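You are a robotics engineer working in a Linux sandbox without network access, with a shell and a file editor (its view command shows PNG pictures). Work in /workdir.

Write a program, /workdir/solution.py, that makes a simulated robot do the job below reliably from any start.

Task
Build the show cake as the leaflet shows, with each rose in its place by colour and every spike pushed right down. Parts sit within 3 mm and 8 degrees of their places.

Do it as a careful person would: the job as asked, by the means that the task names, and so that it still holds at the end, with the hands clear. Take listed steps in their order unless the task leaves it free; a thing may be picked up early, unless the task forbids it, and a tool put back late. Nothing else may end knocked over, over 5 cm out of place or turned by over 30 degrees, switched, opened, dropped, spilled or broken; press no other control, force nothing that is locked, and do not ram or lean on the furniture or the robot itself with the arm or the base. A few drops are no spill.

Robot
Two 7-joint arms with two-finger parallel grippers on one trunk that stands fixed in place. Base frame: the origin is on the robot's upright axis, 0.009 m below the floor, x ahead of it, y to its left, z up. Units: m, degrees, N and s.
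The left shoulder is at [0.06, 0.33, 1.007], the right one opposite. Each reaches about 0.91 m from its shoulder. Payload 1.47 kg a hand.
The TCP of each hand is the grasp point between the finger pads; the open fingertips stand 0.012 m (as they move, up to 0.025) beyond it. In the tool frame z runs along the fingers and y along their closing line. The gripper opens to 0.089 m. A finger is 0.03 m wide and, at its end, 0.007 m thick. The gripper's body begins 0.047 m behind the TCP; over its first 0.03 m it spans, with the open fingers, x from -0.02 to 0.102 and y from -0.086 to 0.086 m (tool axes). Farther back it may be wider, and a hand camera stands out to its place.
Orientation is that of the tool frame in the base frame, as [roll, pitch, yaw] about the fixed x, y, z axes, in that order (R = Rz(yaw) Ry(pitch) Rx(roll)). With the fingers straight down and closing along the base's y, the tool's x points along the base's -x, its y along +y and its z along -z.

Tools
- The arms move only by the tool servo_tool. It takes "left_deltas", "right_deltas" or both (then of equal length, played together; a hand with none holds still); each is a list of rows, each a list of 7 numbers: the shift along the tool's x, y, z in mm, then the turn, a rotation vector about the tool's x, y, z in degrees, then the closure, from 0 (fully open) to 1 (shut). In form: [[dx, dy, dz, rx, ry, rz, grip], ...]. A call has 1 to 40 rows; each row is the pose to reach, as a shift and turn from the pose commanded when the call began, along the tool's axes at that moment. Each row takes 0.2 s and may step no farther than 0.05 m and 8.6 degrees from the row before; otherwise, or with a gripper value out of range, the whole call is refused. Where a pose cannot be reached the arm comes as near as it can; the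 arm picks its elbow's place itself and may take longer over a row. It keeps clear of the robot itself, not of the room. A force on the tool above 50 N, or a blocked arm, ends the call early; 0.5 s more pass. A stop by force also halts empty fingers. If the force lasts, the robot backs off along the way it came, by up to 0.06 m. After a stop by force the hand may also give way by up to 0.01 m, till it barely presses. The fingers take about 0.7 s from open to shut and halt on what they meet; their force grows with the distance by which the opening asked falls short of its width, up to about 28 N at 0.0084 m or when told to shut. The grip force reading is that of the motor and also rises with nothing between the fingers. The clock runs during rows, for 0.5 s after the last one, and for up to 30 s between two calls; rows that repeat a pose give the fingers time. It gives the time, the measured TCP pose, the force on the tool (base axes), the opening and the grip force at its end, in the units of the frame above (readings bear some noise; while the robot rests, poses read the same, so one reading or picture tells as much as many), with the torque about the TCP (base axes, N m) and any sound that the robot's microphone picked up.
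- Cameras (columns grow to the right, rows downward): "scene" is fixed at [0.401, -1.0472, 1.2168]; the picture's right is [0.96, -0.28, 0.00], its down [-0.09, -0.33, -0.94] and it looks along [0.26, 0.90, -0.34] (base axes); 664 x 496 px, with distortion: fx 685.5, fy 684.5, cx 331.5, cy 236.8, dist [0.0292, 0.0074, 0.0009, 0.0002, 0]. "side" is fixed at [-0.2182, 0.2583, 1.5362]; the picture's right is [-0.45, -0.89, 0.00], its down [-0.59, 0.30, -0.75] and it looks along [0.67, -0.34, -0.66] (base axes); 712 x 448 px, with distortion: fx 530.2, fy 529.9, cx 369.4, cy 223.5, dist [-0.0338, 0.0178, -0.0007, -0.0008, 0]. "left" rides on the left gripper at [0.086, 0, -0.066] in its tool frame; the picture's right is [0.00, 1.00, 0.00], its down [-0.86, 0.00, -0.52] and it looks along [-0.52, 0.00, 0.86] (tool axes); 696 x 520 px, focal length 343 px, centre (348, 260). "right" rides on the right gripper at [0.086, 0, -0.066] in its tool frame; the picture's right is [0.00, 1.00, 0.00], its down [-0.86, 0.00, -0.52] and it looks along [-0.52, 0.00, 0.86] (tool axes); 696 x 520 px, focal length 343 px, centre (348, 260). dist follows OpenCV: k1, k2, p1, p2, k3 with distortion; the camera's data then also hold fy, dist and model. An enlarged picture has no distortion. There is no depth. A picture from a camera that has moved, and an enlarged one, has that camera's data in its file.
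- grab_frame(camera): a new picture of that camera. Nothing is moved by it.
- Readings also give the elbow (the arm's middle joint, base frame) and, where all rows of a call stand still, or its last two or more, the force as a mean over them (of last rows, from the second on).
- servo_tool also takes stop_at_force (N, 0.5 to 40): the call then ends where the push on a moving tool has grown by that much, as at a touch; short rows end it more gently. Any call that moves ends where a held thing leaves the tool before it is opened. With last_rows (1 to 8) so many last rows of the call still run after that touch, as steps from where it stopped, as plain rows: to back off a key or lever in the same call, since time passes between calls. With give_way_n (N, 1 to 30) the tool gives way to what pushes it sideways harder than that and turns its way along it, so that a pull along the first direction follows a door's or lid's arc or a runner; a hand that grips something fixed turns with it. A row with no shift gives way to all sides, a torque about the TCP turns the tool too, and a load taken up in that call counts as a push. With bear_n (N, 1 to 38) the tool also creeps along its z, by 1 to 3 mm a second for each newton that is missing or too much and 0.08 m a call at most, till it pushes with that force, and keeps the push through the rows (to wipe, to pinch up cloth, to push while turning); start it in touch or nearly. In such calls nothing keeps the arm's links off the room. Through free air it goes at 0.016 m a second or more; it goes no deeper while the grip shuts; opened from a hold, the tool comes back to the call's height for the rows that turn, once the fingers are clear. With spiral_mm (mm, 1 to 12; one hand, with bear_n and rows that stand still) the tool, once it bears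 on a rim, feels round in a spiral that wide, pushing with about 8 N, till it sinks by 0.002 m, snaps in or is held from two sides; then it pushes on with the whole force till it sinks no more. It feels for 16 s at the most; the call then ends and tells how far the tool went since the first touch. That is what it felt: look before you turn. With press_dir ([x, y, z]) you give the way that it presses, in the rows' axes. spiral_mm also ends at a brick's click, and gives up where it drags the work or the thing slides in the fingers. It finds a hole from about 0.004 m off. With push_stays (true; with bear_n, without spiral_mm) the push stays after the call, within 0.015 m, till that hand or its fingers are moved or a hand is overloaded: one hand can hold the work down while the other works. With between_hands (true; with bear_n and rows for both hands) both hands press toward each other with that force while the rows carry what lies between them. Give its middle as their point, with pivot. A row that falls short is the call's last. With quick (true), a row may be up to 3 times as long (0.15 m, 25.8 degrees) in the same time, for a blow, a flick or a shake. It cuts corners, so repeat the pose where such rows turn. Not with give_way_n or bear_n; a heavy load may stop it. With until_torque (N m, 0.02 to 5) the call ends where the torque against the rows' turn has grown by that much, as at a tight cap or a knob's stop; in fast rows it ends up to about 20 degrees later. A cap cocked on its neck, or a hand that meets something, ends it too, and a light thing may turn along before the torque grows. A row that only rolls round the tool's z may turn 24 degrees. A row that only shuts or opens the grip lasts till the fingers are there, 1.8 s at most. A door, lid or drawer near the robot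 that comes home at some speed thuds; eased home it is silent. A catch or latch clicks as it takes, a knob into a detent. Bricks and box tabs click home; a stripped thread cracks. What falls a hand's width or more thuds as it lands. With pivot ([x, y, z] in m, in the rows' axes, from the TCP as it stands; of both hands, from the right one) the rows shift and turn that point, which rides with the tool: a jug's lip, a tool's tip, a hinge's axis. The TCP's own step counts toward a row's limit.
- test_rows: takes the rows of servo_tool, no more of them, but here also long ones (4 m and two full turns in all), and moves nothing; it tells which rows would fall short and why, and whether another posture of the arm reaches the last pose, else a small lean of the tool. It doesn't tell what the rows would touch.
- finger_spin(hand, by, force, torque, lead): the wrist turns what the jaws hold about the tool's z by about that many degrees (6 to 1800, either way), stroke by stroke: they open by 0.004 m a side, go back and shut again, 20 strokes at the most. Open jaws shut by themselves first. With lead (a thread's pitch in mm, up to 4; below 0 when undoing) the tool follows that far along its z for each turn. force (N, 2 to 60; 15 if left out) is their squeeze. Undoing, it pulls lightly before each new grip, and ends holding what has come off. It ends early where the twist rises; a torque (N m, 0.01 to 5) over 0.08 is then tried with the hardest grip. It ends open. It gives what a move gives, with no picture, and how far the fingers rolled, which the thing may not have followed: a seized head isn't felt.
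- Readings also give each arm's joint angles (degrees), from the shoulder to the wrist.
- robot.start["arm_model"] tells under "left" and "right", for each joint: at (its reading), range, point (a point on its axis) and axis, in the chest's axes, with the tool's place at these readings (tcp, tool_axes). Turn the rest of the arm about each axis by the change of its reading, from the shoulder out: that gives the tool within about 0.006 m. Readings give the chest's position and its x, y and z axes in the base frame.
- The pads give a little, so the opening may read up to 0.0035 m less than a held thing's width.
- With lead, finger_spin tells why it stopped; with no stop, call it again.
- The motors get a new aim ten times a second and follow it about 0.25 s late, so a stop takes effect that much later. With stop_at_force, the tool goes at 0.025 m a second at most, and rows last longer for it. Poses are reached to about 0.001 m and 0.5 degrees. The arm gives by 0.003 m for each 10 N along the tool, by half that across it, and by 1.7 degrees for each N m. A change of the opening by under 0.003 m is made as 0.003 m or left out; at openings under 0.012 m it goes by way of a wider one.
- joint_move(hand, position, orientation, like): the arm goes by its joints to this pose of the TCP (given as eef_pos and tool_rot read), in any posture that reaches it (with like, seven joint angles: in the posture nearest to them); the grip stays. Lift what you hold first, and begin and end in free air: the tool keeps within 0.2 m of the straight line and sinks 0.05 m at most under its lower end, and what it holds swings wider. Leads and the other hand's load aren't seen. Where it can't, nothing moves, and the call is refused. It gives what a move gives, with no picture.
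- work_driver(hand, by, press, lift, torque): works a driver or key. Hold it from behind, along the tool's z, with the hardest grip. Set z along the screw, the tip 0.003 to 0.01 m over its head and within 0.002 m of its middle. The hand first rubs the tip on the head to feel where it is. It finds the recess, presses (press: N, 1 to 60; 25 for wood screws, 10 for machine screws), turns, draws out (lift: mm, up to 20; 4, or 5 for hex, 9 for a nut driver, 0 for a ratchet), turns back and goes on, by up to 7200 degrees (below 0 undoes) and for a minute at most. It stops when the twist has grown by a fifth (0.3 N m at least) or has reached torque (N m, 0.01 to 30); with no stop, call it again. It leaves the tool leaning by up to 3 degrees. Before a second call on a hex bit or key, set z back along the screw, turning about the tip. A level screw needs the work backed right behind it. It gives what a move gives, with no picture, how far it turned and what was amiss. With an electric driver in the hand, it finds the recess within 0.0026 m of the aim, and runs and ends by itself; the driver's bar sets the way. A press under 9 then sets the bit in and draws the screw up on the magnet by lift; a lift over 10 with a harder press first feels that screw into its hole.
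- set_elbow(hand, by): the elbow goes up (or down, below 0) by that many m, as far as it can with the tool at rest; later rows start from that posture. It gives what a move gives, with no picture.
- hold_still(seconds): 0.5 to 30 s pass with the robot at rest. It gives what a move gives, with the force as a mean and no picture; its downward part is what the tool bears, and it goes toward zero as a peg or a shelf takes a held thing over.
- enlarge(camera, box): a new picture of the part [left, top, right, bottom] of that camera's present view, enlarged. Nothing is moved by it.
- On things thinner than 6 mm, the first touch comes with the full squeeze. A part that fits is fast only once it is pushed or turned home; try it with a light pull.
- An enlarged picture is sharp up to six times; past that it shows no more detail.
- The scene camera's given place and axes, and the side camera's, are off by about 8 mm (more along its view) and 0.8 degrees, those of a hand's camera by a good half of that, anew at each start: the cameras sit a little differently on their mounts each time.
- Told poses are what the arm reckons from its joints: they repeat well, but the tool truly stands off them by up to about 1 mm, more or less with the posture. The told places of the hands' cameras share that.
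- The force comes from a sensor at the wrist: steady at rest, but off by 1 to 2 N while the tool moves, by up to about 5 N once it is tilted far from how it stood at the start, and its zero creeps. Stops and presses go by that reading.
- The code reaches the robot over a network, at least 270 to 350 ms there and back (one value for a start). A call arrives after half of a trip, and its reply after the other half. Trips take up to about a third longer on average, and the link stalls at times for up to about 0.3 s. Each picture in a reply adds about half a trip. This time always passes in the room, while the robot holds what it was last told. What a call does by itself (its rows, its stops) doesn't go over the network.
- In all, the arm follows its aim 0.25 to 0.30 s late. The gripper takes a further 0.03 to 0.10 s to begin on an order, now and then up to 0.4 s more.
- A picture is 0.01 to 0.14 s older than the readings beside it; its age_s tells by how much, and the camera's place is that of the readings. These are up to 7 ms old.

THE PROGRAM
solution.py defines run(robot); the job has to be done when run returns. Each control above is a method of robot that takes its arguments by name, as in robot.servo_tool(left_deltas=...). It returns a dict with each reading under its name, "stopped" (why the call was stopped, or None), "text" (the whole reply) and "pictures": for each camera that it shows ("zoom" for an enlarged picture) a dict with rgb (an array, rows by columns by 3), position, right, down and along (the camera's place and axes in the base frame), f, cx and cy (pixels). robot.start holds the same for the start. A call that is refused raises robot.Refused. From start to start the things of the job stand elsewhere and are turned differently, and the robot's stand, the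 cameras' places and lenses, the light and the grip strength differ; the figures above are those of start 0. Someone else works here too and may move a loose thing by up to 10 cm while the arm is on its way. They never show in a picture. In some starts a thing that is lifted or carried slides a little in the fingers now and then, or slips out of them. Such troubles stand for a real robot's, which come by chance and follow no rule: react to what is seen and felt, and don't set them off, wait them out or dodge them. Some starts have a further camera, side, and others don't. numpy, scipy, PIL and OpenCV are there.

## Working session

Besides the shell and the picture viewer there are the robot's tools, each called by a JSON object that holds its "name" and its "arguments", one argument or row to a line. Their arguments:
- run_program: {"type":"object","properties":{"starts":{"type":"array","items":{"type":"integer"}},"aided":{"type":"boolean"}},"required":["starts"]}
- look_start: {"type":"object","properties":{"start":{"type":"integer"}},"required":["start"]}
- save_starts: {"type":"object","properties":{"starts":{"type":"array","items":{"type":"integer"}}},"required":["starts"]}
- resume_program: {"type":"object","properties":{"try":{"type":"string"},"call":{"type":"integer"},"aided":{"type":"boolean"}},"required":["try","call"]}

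Start 0 reads:
time: 0.0
left_eef_pos: [0.4254, 0.1824, 1.0222]
left_tool_rot: [-180.0, 0.0, -180.0]
left_ft_force: [0.0, 0.0, 0.0]
left_ft_torque: [0.0, 0.0, 0.0]
left_grip_width: 0.0888
left_finger_force: 0.1
left_joint angles: [72.8, -23.5, -43.3, 124.0, -16.5, 74.1, -143.4]
left_elbow: [0.071, 0.419, 1.2909]
right_eef_pos: [0.3448, -0.6117, 1.0517]
right_tool_rot: [-180.0, 0.0, -180.0]
right_ft_force: [0.0, 0.0, 0.0]
right_ft_torque: [0.0, 0.0, 0.0]
right_grip_width: 0.0888
right_finger_force: 0.1
right_joint angles: [-38.3, -15.4, -5.5, 118.8, -1.5, 76.4, 136.7]
right_elbow: [0.0349, -0.317, 1.3028]
chest position: [0.0, -0.0001, 1.0071]
chest axes: [[1.0, -0.0005, 0.0], [0.0005, 1.0, 0.0], [0.0, 0.0, 1.0]]
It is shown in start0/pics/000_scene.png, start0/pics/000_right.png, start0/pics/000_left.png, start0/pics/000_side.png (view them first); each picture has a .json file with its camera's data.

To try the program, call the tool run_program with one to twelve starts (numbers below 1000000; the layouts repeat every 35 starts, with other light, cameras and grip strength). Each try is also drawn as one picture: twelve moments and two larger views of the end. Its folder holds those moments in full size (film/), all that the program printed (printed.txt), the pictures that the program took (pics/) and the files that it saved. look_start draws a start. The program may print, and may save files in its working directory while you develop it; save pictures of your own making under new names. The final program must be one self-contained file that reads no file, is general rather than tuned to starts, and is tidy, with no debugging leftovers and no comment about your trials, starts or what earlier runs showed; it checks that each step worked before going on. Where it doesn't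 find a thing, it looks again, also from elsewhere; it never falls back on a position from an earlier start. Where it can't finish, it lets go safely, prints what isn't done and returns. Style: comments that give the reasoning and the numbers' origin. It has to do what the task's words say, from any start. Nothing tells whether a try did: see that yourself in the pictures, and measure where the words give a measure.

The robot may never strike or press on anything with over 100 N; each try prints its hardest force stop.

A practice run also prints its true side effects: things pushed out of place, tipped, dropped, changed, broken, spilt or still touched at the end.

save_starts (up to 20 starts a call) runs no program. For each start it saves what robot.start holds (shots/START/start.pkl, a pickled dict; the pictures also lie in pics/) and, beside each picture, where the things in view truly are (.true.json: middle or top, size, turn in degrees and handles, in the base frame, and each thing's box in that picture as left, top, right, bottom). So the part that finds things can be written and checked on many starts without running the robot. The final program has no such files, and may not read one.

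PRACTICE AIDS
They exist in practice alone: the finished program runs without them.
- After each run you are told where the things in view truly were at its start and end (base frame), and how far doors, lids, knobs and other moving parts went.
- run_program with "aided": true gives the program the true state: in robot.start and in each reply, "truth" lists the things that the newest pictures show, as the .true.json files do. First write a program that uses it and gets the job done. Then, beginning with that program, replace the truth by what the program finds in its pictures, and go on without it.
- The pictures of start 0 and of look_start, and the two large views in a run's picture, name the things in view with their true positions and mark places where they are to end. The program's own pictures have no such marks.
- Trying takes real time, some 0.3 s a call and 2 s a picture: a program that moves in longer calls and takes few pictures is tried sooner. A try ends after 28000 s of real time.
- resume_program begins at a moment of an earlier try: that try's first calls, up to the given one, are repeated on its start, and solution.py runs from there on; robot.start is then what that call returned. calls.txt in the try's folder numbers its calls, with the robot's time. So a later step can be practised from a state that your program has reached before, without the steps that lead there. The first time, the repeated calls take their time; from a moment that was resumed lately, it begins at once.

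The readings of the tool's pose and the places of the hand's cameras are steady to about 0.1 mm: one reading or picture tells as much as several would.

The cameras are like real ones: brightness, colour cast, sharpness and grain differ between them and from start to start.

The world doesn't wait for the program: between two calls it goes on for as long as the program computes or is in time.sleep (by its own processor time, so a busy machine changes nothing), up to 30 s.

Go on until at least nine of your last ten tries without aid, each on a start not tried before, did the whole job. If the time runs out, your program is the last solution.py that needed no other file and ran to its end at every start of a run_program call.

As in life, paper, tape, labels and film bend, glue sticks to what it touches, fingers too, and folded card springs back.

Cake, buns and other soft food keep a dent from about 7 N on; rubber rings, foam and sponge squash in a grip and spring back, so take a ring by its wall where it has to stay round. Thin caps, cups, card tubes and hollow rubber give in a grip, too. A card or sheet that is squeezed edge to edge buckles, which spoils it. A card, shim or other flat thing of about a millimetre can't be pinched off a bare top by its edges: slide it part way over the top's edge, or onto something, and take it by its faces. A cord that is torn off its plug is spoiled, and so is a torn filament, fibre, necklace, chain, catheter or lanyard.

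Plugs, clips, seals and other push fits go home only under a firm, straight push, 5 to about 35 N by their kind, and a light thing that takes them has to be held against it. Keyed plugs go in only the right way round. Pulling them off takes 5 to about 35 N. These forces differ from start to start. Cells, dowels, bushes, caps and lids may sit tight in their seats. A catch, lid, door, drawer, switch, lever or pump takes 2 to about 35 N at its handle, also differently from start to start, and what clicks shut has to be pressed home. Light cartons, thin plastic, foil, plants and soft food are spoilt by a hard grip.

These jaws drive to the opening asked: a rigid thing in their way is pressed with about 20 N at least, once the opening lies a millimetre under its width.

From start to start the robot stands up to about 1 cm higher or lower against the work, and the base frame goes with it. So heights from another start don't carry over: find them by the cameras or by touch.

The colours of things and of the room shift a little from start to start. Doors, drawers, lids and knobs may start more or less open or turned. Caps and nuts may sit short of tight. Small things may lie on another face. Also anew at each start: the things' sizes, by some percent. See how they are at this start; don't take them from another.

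```bash
cd /workdir; ls -laR . | head -50; cat start0/pics/*.json; nproc; free -g; python3 -c "import cv2,scipy,numpy;print(cv2.__version__,scipy.__version__,numpy.__version__)"; pip list 2>/dev/null
```

```text
.:
total 16
drwxr-xr-x  4 agent agent 4096 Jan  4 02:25 .
drwxr-xr-x 22 root  root  4096 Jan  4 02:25 ..
drwxr-xr-x  2 agent agent 4096 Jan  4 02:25 pics
drwxr-xr-x  3 agent agent 4096 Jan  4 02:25 start0

./pics:
total 8
drwxr-xr-x 2 agent agent 4096 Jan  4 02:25 .
drwxr-xr-x 4 agent agent 4096 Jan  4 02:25 ..

./start0:
total 12
drwxr-xr-x 3 agent agent 4096 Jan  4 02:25 .
drwxr-xr-x 4 agent agent 4096 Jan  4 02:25 ..
drwxr-xr-x 2 agent agent 4096 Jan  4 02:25 pics

./start0/pics:
total 1904
drwxr-xr-x 2 agent agent   4096 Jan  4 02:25 .
drwxr-xr-x 3 agent agent   4096 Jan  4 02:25 ..
-rw-r--r-- 1 agent agent    197 Jan  1  1970 000_left.json
-rw-r--r-- 1 agent agent 433865 Jan  1  1970 000_left.png
-rw-r--r-- 1 agent agent    193 Jan  1  1970 000_right.json
-rw-r--r-- 1 agent agent 448671 Jan  1  1970 000_right.png
-rw-r--r-- 1 agent agent    274 Jan  1  1970 000_scene.json
-rw-r--r-- 1 agent agent 535715 Jan  1  1970 000_scene.png
-rw-r--r-- 1 agent agent    278 Jan  1  1970 000_side.json
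-rw-r--r-- 1 agent agent 502765 Jan  1  1970 000_side.png
{"position": [0.3389, 0.1824, 1.0886], "right": [0.0003, 1.0, -0.0004], "down": [0.8555, -0.0001, 0.5178], "along": [0.5179, -0.0005, -0.8555], "f": 342.7, "cx": 348.0, "cy": 260.0, "age_s": 0.032}{"position": [0.2571, -0.611, 1.1187], "right": [0.0, 1.0, -0.0003], "down": [0.8556, 0.0001, 0.5177], "along": [0.5177, -0.0003, -0.8556], "f": 342.7, "cx": 348.0, "cy": 260.0, "age_s": 0.041}{"position": [0.401, -1.0472, 1.2168], "right": [0.9611, -0.2761, 0.0], "down": [-0.0941, -0.3274, -0.9402], "along": [0.2596, 0.9036, -0.3407], "f": 685.5, "cx": 331.5, "cy": 236.8, "fy": 684.5, "dist": [0.0292, 0.0074, 0.0009, 0.0002, 0], "model": "radial", "age_s": 0.06}{"position": [-0.2182, 0.2583, 1.5362], "right": [-0.454, -0.891, 0.0], "down": [-0.5924, 0.3018, -0.7469], "along": [0.6655, -0.3391, -0.6649], "f": 530.2, "cx": 369.4, "cy": 223.5, "fy": 529.9, "dist": [-0.0338, 0.0178, -0.0007, -0.0008, 0], "model": "radial", "age_s": 0.085}2
               total        used        free      shared  buff/cache   available
Mem:               3           0           3           0           0           3
Swap:              0           0           0
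4.12.0 1.16.1 2.3.5
```

View /workdir/start0/pics/000_scene.png

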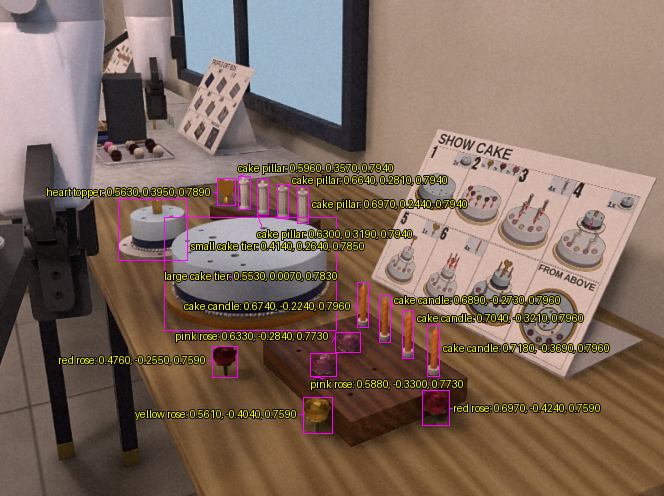

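View /workdir/start0/pics/000_right.png

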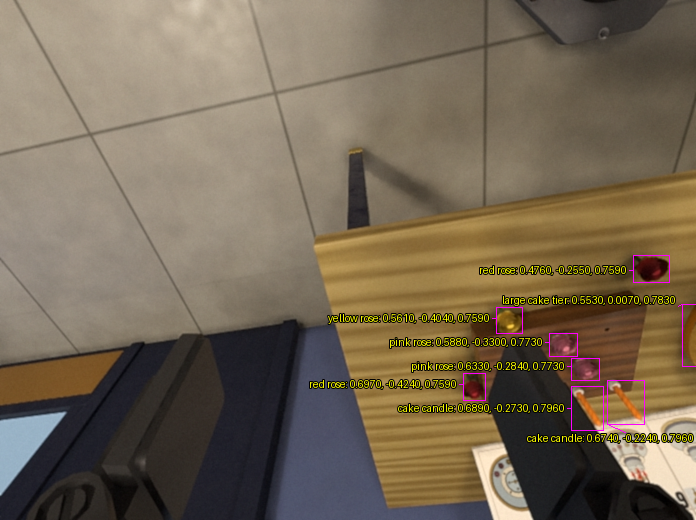

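View /workdir/start0/pics/000_left.png

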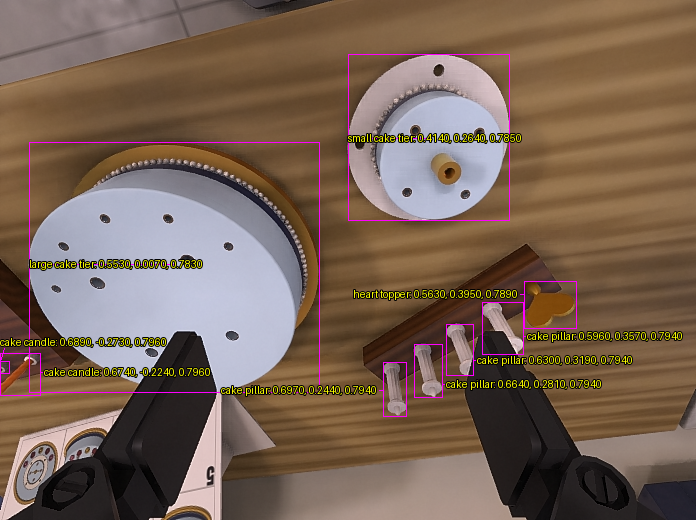

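View /workdir/start0/pics/000_side.png

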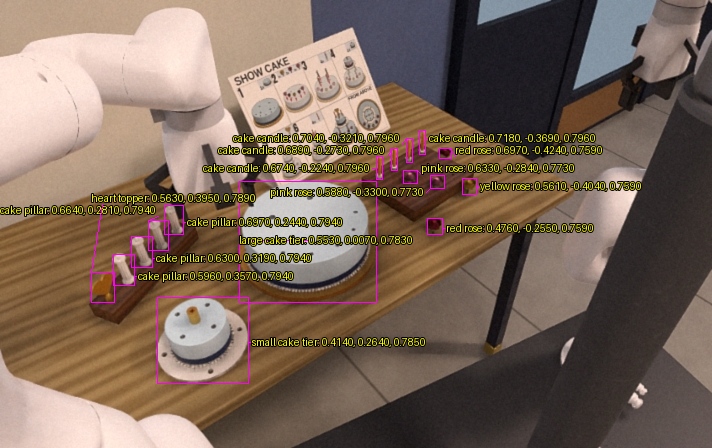

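{"name": "save_starts", "arguments": {
  "starts": [0,1,2,3,4,5,6,7,8,9,10,11,12,13,14,15,16,17,18,19]
}}

```text
shots/0: start.pkl, pics/000_scene.true.json, pics/000_right.true.json, pics/000_left.true.json, pics/000_side.true.json
shots/1: start.pkl, pics/000_scene.true.json, pics/000_right.true.json, pics/000_left.true.json, pics/000_side.true.json
shots/2: start.pkl, pics/000_scene.true.json, pics/000_right.true.json, pics/000_left.true.json, pics/000_side.true.json
shots/3: start.pkl, pics/000_scene.true.json, pics/000_right.true.json, pics/000_left.true.json, pics/000_side.true.json
shots/4: start.pkl, pics/000_scene.true.json, pics/000_right.true.json, pics/000_left.true.json, pics/000_side.true.json
shots/5: start.pkl, pics/000_scene.true.json, pics/000_right.true.json, pics/000_left.true.json, pics/000_side.true.json
shots/6: start.pkl, pics/000_scene.true.json, pics/000_right.true.json, pics/000_left.true.json, pics/000_side.true.json
shots/7: start.pkl, pics/000_scene.true.json, pics/000_right.true.json, pics/000_left.true.json, pics/000_side.true.json
shots/8: start.pkl, pics/000_scene.true.json, pics/000_right.true.json, pics/000_left.true.json, pics/000_side.true.json
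shots/9: start.pkl, pics/000_scene.true.json, pics/000_right.true.json, pics/000_left.true.json, pics/000_side.true.json
shots/10: start.pkl, pics/000_scene.true.json, pics/000_right.true.json, pics/000_left.true.json, pics/000_side.true.json
shots/11: start.pkl, pics/000_scene.true.json, pics/000_right.true.json, pics/000_left.true.json, pics/000_side.true.json
shots/12: start.pkl, pics/000_scene.true.json, pics/000_right.true.json, pics/000_left.true.json, pics/000_side.true.json
shots/13: start.pkl, pics/000_scene.true.json, pics/000_right.true.json, pics/000_left.true.json, pics/000_side.true.json
shots/14: start.pkl, pics/000_scene.true.json, pics/000_right.true.json, pics/000_left.true.json, pics/000_side.true.json
shots/15: start.pkl, pics/000_scene.true.json, pics/000_right.true.json, pics/000_left.true.json, pics/000_side.true.json
shots/16: start.pkl, pics/000_scene.true.json, pics/000_right.true.json, pics/000_left.true.json, pics/000_side.true.json
shots/17: start.pkl, pics/000_scene.true.json, pics/000_right.true.json, pics/000_left.true.json, pics/000_side.true.json
shots/18: start.pkl, pics/000_scene.true.json, pics/000_right.true.json, pics/000_left.true.json, pics/000_side.true.json
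shots/19: start.pkl, pics/000_scene.true.json, pics/000_right.true.json, pics/000_left.true.json, pics/000_side.true.json
```

```bash
cd /workdir; cat > solution.py <<'E'
import numpy as np
def run(robot):
    s=robot.start
    print({k:v for k,v in s.items() if k!='pictures'})
    for box in ([370,120,664,380],[410,130,540,230],[480,150,600,260],[540,160,664,270],[370,200,480,300],[460,220,560,330],[510,250,620,370]):
        r=robot.enlarge(camera='scene',box=box)
        print(r['text'], {k:(v if k!='rgb' else v.shape) for k,v in r['pictures']['zoom'].items()})
E
```

```text
(no output)
```

{"name": "run_program", "arguments": {
  "starts": [0],
  "aided": true
}}

```text
start 0: the program ran to its end; ended at 3 s after 7 calls; force stops 0; side effects: none; picture: runs/002_start0/film.png
truly, at the start (base frame, m): large cake tier middle [0.553, 0.007, 0.783], turned -75.0 degrees; cake pillar middle [0.596, 0.357, 0.794], turned -48.0 degrees; cake pillar middle [0.63, 0.319, 0.794], turned -48.0 degrees; cake pillar middle [0.664, 0.281, 0.794], turned -48.0 degrees; cake pillar middle [0.697, 0.244, 0.794], turned -48.0 degrees; pink rose middle [0.588, -0.33, 0.773], turned -73.0 degrees; red rose middle [0.476, -0.255, 0.759], turned 54.0 degrees; yellow rose middle [0.561, -0.404, 0.759], turned 25.0 degrees; red rose middle [0.697, -0.424, 0.759], turned -135.0 degrees; pink rose middle [0.633, -0.284, 0.773], turned -153.0 degrees; small cake tier middle [0.414, 0.264, 0.785], turned -137.0 degrees; cake candle middle [0.674, -0.224, 0.796], turned -73.0 degrees; cake candle middle [0.689, -0.273, 0.796], turned -73.0 degrees; cake candle middle [0.704, -0.321, 0.796], turned -73.0 degrees; cake candle middle [0.718, -0.369, 0.796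], turned -73.0 degrees; heart topper middle [0.563, 0.395, 0.789], turned -48.0 degrees
truly, at the end (base frame, m): large cake tier middle [0.553, 0.007, 0.783], turned -75.0 degrees; cake pillar middle [0.596, 0.357, 0.794], turned -48.0 degrees; cake pillar middle [0.63, 0.319, 0.794], turned -48.0 degrees; cake pillar middle [0.664, 0.281, 0.794], turned -48.0 degrees; cake pillar middle [0.697, 0.244, 0.794], turned -48.0 degrees; pink rose middle [0.588, -0.33, 0.773], turned -73.0 degrees; red rose middle [0.476, -0.255, 0.759], turned 54.0 degrees; yellow rose middle [0.561, -0.404, 0.759], turned 25.0 degrees; red rose middle [0.697, -0.424, 0.759], turned -135.0 degrees; pink rose middle [0.633, -0.284, 0.773], turned -153.0 degrees; small cake tier middle [0.414, 0.264, 0.785], turned -137.0 degrees; cake candle middle [0.674, -0.224, 0.796], turned -73.0 degrees; cake candle middle [0.689, -0.273, 0.796], turned -73.0 degrees; cake candle middle [0.704, -0.321, 0.796], turned -73.0 degrees; cake candle middle [0.718, -0.369, 0.796], turned -73.0 degrees; heart topper middle [0.563, 0.395, 0.789], turned -48.0 degrees
0, 0.0, 1.0], [0.6204, 0.7843, 0.0], [-0.2078, 0.1644, 0.9643], [0.6901, 0.7233, 0.0254], [0.7075, -0.6669, -0.234], [0.6859, 0.7277, -0.0001], [0.0002, -0.0003, -1.0]], 'slides': [False, False, False, False, False, False, False], 'tcp': [0.345, -0.6116, 0.0448], 'tool_axes': [[-1.0, -0.0001, -0.0002], [-0.0001, 1.0, -0.0003], [0.0002, -0.0003, -1.0]]}}}
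1.91 times; it has an f, cx and cy of its own {'position': array([ 0.401 , -1.0472,  1.2168]), 'right': array([ 0.9611, -0.2761,  0.    ]), 'down': array([-0.0941, -0.3274, -0.9402]), 'along': array([ 0.2596,  0.9036, -0.3407]), 'f': 1312.7, 'cx': 1.4, 'cy': 223.8, 'age_s': 0.07, 'rgb': (498, 664, 3)}
4.98 times; it has an f, cx and cy of its own {'position': array([ 0.401 , -1.0472,  1.2168]), 'right': array([ 0.9611, -0.2761,  0.    ]), 'down': array([-0.0941, -0.3274, -0.9402]), 'along': array([ 0.2596,  0.9036, -0.3407]), 'f': 3412.1, 'cx': -380.7, 'cy': 531.8, 'age_s': 0.109, 'rgb': (498, 664, 3)}
4.53 times; it has an f, cx and cy of its own {'position': array([ 0.401 , -1.0472,  1.2168]), 'right': array([ 0.9611, -0.2761,  0.    ]), 'down': array([-0.0941, -0.3274, -0.9402]), 'along': array([ 0.2596,  0.9036, -0.3407]), 'f': 3102.6, 'cx': -608.2, 'cy': 392.9, 'age_s': 0.072, 'rgb': (498, 664, 3)}
4.53 times; it has an f, cx and cy of its own {'position': array([ 0.401 , -1.0472,  1.2168]), 'right': array([ 0.9611, -0.2761,  0.    ]), 'down': array([-0.0941, -0.3274, -0.9402]), 'along': array([ 0.2596,  0.9036, -0.3407]), 'f': 3107.3, 'cx': -887.1, 'cy': 347.9, 'age_s': 0.065, 'rgb': (498, 664, 3)}
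4.98 times; it has an f, cx and cy of its own {'position': array([ 0.401 , -1.0472,  1.2168]), 'right': array([ 0.9611, -0.2761,  0.    ]), 'down': array([-0.0941, -0.3274, -0.9402]), 'along': array([ 0.2596,  0.9036, -0.3407]), 'f': 3412.1, 'cx': -133.0, 'cy': 183.3, 'age_s': 0.057, 'rgb': (498, 664, 3)}
4.53 times; it has an f, cx and cy of its own {'position': array([ 0.401 , -1.0472,  1.2168]), 'right': array([ 0.9611, -0.2761,  0.    ]), 'down': array([-0.0941, -0.3274, -0.9402]), 'along': array([ 0.2596,  0.9036, -0.3407]), 'f': 3104.9, 'cx': -474.2, 'cy': 76.0, 'age_s': 0.09, 'rgb': (498, 664, 3)}
4.16 times; it has an f, cx and cy of its own {'position': array([ 0.401 , -1.0472,  1.2168]), 'right': array([ 0.9611, -0.2761,  0.    ]), 'down': array([-0.0941, -0.3274, -0.9402]), 'along': array([ 0.2596,  0.9036, -0.3407]), 'f': 2850.5, 'cx': -634.2, 'cy': -54.4, 'age_s': 0.063, 'rgb': (498, 664, 3)}
```

```bash
cd /workdir; ls -R runs | head -40; cat runs/002_start0/printed.txt | head -c 9000; echo; cat shots/0/pics/000_scene.true.json; ls shots/0/pics
```

```text
runs:
002_start0

runs/002_start0:
calls.txt
film
film.png
pics
printed.txt
solution.py

runs/002_start0/film:
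00_0s.png
01_0s.png
02_0s.png
03_0s.png
04_0s.png
05_0s.png
06_3s.png
07_3s.png
08_3s.png
09_3s.png
10_3s.png
11_3s.png

runs/002_start0/pics:
000_left.json
000_left.png
000_right.json
000_right.png
000_scene.json
000_scene.png
000_side.json
000_side.png
001_zoom.json
001_zoom.png
002_zoom.json
002_zoom.png
003_zoom.json
003_zoom.png
{'stopped': None, 'text': 'time: 0.0\nleft_eef_pos: [0.4254, 0.1824, 1.0222]\nleft_tool_rot: [-180.0, 0.0, -180.0]\nleft_ft_force: [0.0, 0.0, 0.0]\nleft_ft_torque: [0.0, 0.0, 0.0]\nleft_grip_width: 0.0888\nleft_finger_force: 0.1\nleft_joint angles: [72.8, -23.5, -43.3, 124.0, -16.5, 74.1, -143.4]\nleft_elbow: [0.071, 0.419, 1.2909]\nright_eef_pos: [0.3448, -0.6117, 1.0517]\nright_tool_rot: [-180.0, 0.0, -180.0]\nright_ft_force: [0.0, 0.0, 0.0]\nright_ft_torque: [0.0, 0.0, 0.0]\nright_grip_width: 0.0888\nright_finger_force: 0.1\nright_joint angles: [-38.3, -15.4, -5.5, 118.8, -1.5, 76.4, 136.7]\nright_elbow: [0.0349, -0.317, 1.3028]\nchest position: [0.0, -0.0001, 1.0071]\nchest axes: [[1.0, -0.0005, 0.0], [0.0005, 1.0, 0.0], [0.0, 0.0, 1.0]]', 'time': 0.0, 'left_eef_pos': [0.4254, 0.1824, 1.0222], 'left_tool_rot': [-180.0, 0.0, -180.0], 'left_ft_force': [0.0, 0.0, 0.0], 'left_ft_torque': [0.0, 0.0, 0.0], 'left_grip_width': 0.0888, 'left_finger_force': 0.1, 'left_joint angles': [72.8, -23.5, -43.3, 124.0, -16.5, 74.1, -143.4], 'left_elbow': [0.071, 0.419, 1.2909], 'right_eef_pos': [0.3448, -0.6117, 1.0517], 'right_tool_rot': [-180.0, 0.0, -180.0], 'right_ft_force': [0.0, 0.0, 0.0], 'right_ft_torque': [0.0, 0.0, 0.0], 'right_grip_width': 0.0888, 'right_finger_force': 0.1, 'right_joint angles': [-38.3, -15.4, -5.5, 118.8, -1.5, 76.4, 136.7], 'right_elbow': [0.0349, -0.317, 1.3028], 'chest position': [0.0, -0.0001, 1.0071], 'chest axes': [[1.0,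 -0.0005, 0.0], [0.0005, 1.0, 0.0], [0.0, 0.0, 1.0]], 'truth': [{'name': 'large cake tier', 'centre': [0.553, 0.007, 0.783], 'size': [0.287, 0.287, 0.088], 'yaw': -75.0, 'tilt': 0, 'foot_top_z': [0.739, 0.827]}, {'name': 'cake pillar', 'centre': [0.596, 0.357, 0.794], 'size': [0.022, 0.022, 0.097], 'yaw': -48.0, 'tilt': 0, 'foot_top_z': [0.746, 0.843]}, {'name': 'cake pillar', 'centre': [0.63, 0.319, 0.794], 'size': [0.022, 0.022, 0.097], 'yaw': -48.0, 'tilt': 0, 'foot_top_z': [0.746, 0.843]}, {'name': 'cake pillar', 'centre': [0.664, 0.281, 0.794], 'size': [0.022, 0.022, 0.097], 'yaw': -48.0, 'tilt': 0, 'foot_top_z': [0.746, 0.843]}, {'name': 'cake pillar', 'centre': [0.697, 0.244, 0.794], 'size': [0.022, 0.022, 0.097], 'yaw': -48.0, 'tilt': 0, 'foot_top_z': [0.746, 0.843]}, {'name': 'pink rose', 'centre': [0.588, -0.33, 0.773], 'size': [0.03, 0.03, 0.041], 'yaw': -73.0, 'tilt': 0, 'foot_top_z': [0.752, 0.793]}, {'name': 'red rose', 'centre': [0.476, -0.255, 0.759], 'size': [0.03, 0.03, 0.041], 'yaw': 54.0, 'tilt': 0, 'foot_top_z': [0.739, 0.78]}, {'name': 'yellow rose', 'centre': [0.561, -0.404, 0.759], 'size': [0.03, 0.03, 0.041], 'yaw': 25.0, 'tilt': 0, 'foot_top_z': [0.739, 0.78]}, {'name': 'red rose', 'centre': [0.697, -0.424, 0.759], 'size': [0.03, 0.03, 0.041], 'yaw': -135.0, 'tilt': 0, 'foot_top_z': [0.739, 0.78]}, {'name': 'pink rose', 'centre': [0.633, -0.284, 0.773], 'size': [0.03, 0.03, 0.041], 'yaw': -153.0, 'tilt': 0, 'foot_top_z': [0.752, 0.793]}, {'name': 'small cake tier', 'centre': [0.414, 0.264, 0.785], 'size': [0.154, 0.154, 0.093], 'yaw': -137.0, 'tilt': 0, 'foot_top_z': [0.739, 0.832]}, {'name': 'cake candle', 'centre': [0.674, -0.224, 0.796], 'size': [0.014, 0.014, 0.08], 'yaw': -73.0, 'tilt': 0, 'foot_top_z': [0.756, 0.836]}, {'name': 'cake candle',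 'centre': [0.689, -0.273, 0.796], 'size': [0.014, 0.014, 0.08], 'yaw': -73.0, 'tilt': 0, 'foot_top_z': [0.756, 0.836]}, {'name': 'cake candle', 'centre': [0.704, -0.321, 0.796], 'size': [0.014, 0.014, 0.08], 'yaw': -73.0, 'tilt': 0, 'foot_top_z': [0.756, 0.836]}, {'name': 'cake candle', 'centre': [0.718, -0.369, 0.796], 'size': [0.014, 0.014, 0.08], 'yaw': -73.0, 'tilt': 0, 'foot_top_z': [0.756, 0.836]}, {'name': 'heart topper', 'centre': [0.563, 0.395, 0.789], 'size': [0.048, 0.014, 0.078], 'yaw': -48.0, 'tilt': 0, 'foot_top_z': [0.75, 0.828]}], 'arm_model': {'left': {'at': [72.85, -23.5, -43.34, 124.02, -16.53, 74.13, -143.41], 'range': [[-175.0, 175.0], [-116.0, 118.0], [-175.0, 175.0], [-3.0, 181.0], [-175.0, 175.0], [-95.0, 178.0], [-175.0, 175.0]], 'point': [[0.06, 0.33, 0.0], [0.06, 0.33, 0.0], [0.0255, 0.4416, 0.2687], [0.0703, 0.4188, 0.2839], [0.3642, 0.2279, 0.262], [0.3642, 0.2279, 0.262], [0.4253, 0.1825, 0.165]], 'axis': [[0.0, 0.0, -1.0], [0.9555, 0.2949, 0.0], [0.1176, -0.381, -0.9171], [0.5094, 0.8159, -0.2736], [-0.7723, 0.5737, 0.2728], [0.5963, 0.8027, 0.0], [-0.0006, 0.0004, 1.0]], 'slides': [False, False, False, False, False, False, False], 'tcp': [0.4254, 0.1825, 0.0153], 'tool_axes': [[-1.0, 0.0002, -0.0006], [0.0002, 1.0, -0.0004], [0.0006, -0.0004, -1.0]]}, 'right': {'at': [-38.34, -15.36, -5.51, 118.83, -1.51, 76.45, 136.69], 'range': [[-175.0, 175.0], [-116.0, 118.0], [-175.0, 175.0], [-3.0, 181.0], [-175.0, 175.0], [-95.0, 178.0], [-175.0, 175.0]], 'point': [[0.06, -0.33, 0.0], [0.06, -0.33, 0.0], [-0.0009, -0.2818, 0.2825], [0.0355, -0.3171, 0.2964], [0.2896, -0.5594, 0.2916], [0.2896, -0.5594, 0.2916], [0.345, -0.6115, 0.1946]], 'axis': [[0.0, 0.0, 1.0], [0.6204, 0.7843, 0.0], [-0.2078, 0.1644, 0.9643], [0.6901, 0.7233, 0.0254], [0.7075, -0.6669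, -0.234], [0.6859, 0.7277, -0.0001], [0.0002, -0.0003, -1.0]], 'slides': [False, False, False, False, False, False, False], 'tcp': [0.345, -0.6116, 0.0448], 'tool_axes': [[-1.0, -0.0001, -0.0002], [-0.0001, 1.0, -0.0003], [0.0002, -0.0003, -1.0]]}}}
1.91 times; it has an f, cx and cy of its own {'position': array([ 0.401 , -1.0472,  1.2168]), 'right': array([ 0.9611, -0.2761,  0.    ]), 'down': array([-0.0941, -0.3274, -0.9402]), 'along': array([ 0.2596,  0.9036, -0.3407]), 'f': 1312.7, 'cx': 1.4, 'cy': 223.8, 'age_s': 0.07, 'rgb': (498, 664, 3)}
4.98 times; it has an f, cx and cy of its own {'position': array([ 0.401 , -1.0472,  1.2168]), 'right': array([ 0.9611, -0.2761,  0.    ]), 'down': array([-0.0941, -0.3274, -0.9402]), 'along': array([ 0.2596,  0.9036, -0.3407]), 'f': 3412.1, 'cx': -380.7, 'cy': 531.8, 'age_s': 0.109, 'rgb': (498, 664, 3)}
4.53 times; it has an f, cx and cy of its own {'position': array([ 0.401 , -1.0472,  1.2168]), 'right': array([ 0.9611, -0.2761,  0.    ]), 'down': array([-0.0941, -0.3274, -0.9402]), 'along': array([ 0.2596,  0.9036, -0.3407]), 'f': 3102.6, 'cx': -608.2, 'cy': 392.9, 'age_s': 0.072, 'rgb': (498, 664, 3)}
4.53 times; it has an f, cx and cy of its own {'position': array([ 0.401 , -1.0472,  1.2168]), 'right': array([ 0.9611, -0.2761,  0.    ]), 'down': array([-0.0941, -0.3274, -0.9402]), 'along': array([ 0.2596,  0.9036, -0.3407]), 'f': 3107.3, 'cx': -887.1, 'cy': 347.9, 'age_s': 0.065, 'rgb': (498, 664, 3)}
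4.98 times; it has an f, cx and cy of its own {'position': array([ 0.401 , -1.0472,  1.2168]), 'right': array([ 0.9611, -0.2761,  0.    ]), 'down': array([-0.0941, -0.3274, -0.9402]), 'along': array([ 0.2596,  0.9036, -0.3407]), 'f': 3412.1, 'cx': -133.0, 'cy': 183.3, 'age_s': 0.057, 'rgb': (498, 664, 3)}
4.53 times; it has an f, cx and cy of its own {'position': array([ 0.401 , -1.0472,  1.2168]), 'right': array([ 0.9611, -0.2761,  0.    ]), 'down': array([-0.0941, -0.3274, -0.9402]), 'along': array([ 0.2596,  0.9036, -0.3407]), 'f': 3104.9, 'cx': -474.2, 'cy': 76.0, 'age_s': 0.09, 'rgb': (498, 664, 3)}
4.16 times; it has an f, cx and cy of its own {'position': array([ 0.401 , -1.0472,  1.2168]), 'right': array([ 0.9611, -0.2761,  0.    ]), 'down': array([-0.0941, -0.3274, -0.9402]), 'along': array([ 0.2596,  0.9036, -0.3407]), 'f': 2850.5, 'cx': -634.2, 'cy': -54.4, 'age_s': 0.063, 'rgb': (498, 664, 3)}

{"time_s": 0.0, "things": [{"name": "large cake tier", "centre": [0.553, 0.007, 0.783], "size": [0.287, 0.287, 0.088], "yaw": -75.0, "tilt": 0, "foot_top_z": [0.739, 0.827], "box": [164, 217, 336, 330]}, {"name": "cake pillar", "centre": [0.596, 0.357, 0.794], "size": [0.022, 0.022, 0.097], "yaw": -48.0, "tilt": 0, "foot_top_z": [0.746, 0.843], "box": [238, 176, 250, 209]}, {"name": "cake pillar", "centre": [0.63, 0.319, 0.794], "size": [0.022, 0.022, 0.097], "yaw": -48.0, "tilt": 0, "foot_top_z": [0.746, 0.843], "box": [257, 179, 268, 214]}, {"name": "cake pillar", "centre": [0.664, 0.281, 0.794], "size": [0.022, 0.022, 0.097], "yaw": -48.0, "tilt": 0, "foot_top_z": [0.746, 0.843], "box": [277, 184, 288, 218]}, {"name": "cake pillar", "centre": [0.697, 0.244, 0.794], "size": [0.022, 0.022, 0.097], "yaw": -48.0, "tilt": 0, "foot_top_z": [0.746, 0.843], "box": [297, 187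, 308, 223]}, {"name": "pink rose", "centre": [0.588, -0.33, 0.773], "size": [0.03, 0.03, 0.041], "yaw": -73.0, "tilt": 0, "foot_top_z": [0.752, 0.793], "box": [310, 353, 336, 376]}, {"name": "red rose", "centre": [0.476, -0.255, 0.759], "size": [0.03, 0.03, 0.041], "yaw": 54.0, "tilt": 0, "foot_top_z": [0.739, 0.78], "box": [212, 346, 237, 377]}, {"name": "yellow rose", "centre": [0.561, -0.404, 0.759], "size": [0.03, 0.03, 0.041], "yaw": 25.0, "tilt": 0, "foot_top_z": [0.739, 0.78], "box": [303, 397, 332, 433]}, {"name": "red rose", "centre": [0.697, -0.424, 0.759], "size": [0.03, 0.03, 0.041], "yaw": -135.0, "tilt": 0, "foot_top_z": [0.739, 0.78], "box": [422, 390, 449, 425]}, {"name": "pink rose", "centre": [0.633, -0.284, 0.773], "size": [0.03, 0.03, 0.041], "yaw": -153.0, "tilt": 0, "foot_top_z": [0.752, 0.793], "box": [335, 332, 360, 352]}, {"name": "small cake tier", "centre": [0.414, 0.264, 0.785], "size": [0.154, 0.154, 0.093], "yaw": -137.0, "tilt": 0, "foot_top_z": [0.739, 0.832], "box": [118, 199, 187, 260]}, {"name": "cake candle", "centre": [0.674, -0.224, 0.796], "size": [0.014, 0.014, 0.08], "yaw": -73.0, "tilt": 0, "foot_top_z": [0.756, 0.836], "box": [357, 282, 368, 327]}, {"name": "cake candle", "centre": [0.689, -0.273, 0.796], "size": [0.014, 0.014, 0.08], "yaw": -73.0, "tilt": 0, "foot_top_z": [0.756, 0.836], "box": [379, 295, 390, 342]}, {"name": "cake candle", "centre": [0.704, -0.321, 0.796], "size": [0.014, 0.014, 0.08], "yaw": -73.0, "tilt": 0, "foot_top_z": [0.756, 0.836], "box": [402, 310, 413, 358]}, {"name": "cake candle", "centre": [0.718, -0.369, 0.796], "size": [0.014, 0.014, 0.08], "yaw": -73.0, "tilt": 0, "foot_top_z": [0.756, 0.836], "box": [427, 325, 439, 376]}, {"name": "heart topper", "centre": [0.563, 0.395, 0.789], "size": [0.048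, 0.014, 0.078], "yaw": -48.0, "tilt": 0, "foot_top_z": [0.75, 0.828], "box": [217, 178, 235, 205]}]}000_left.json
000_left.png
000_left.true.json
000_right.json
000_right.png
000_right.true.json
000_scene.json
000_scene.png
000_scene.true.json
000_side.json
000_side.png
000_side.true.json
```

```bash
cd /workdir; mkdir -p v; cat > mont.py <<'E'
import sys,cv2,numpy as np
def mont(files,out,cols=2,scale=1.0,label=True):
    ims=[]
    for f in files:
        im=cv2.imread(f) if isinstance(f,str) else f.copy()
        if scale!=1: im=cv2.resize(im,None,fx=scale,fy=scale,interpolation=cv2.INTER_AREA if scale<1 else cv2.INTER_CUBIC)
        if label and isinstance(f,str): cv2.putText(im,'/'.join([f.split('/')[-3][-9:] if f.count('/')>1 else '',f.split('/')[-1][:-4]]),(3,12),0,0.4,(0,255,0),1)
        ims.append(im)
    h=max(i.shape[0] for i in ims);w=max(i.shape[1] for i in ims)
    rows=(len(ims)+cols-1)//cols
    M=np.zeros((rows*h,cols*w,3),np.uint8)
    for k,i in enumerate(ims):
        M[k//cols*h:k//cols*h+i.shape[0],k%cols*w:k%cols*w+i.shape[1]]=i
    cv2.imwrite(out,M)
if __name__=='__main__':
    mont(sys.argv[4:],sys.argv[1],int(sys.argv[2]),float(sys.argv[3]))
E
python3 mont.py v/a.png 3 1 runs/002_start0/pics/00[2-7]_zoom.png; python3 mont.py v/b.png 3 0.9 shots/{1,2,3,4,5,6,7,8,9}/pics/000_scene.png
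```

```text
(no output)
```

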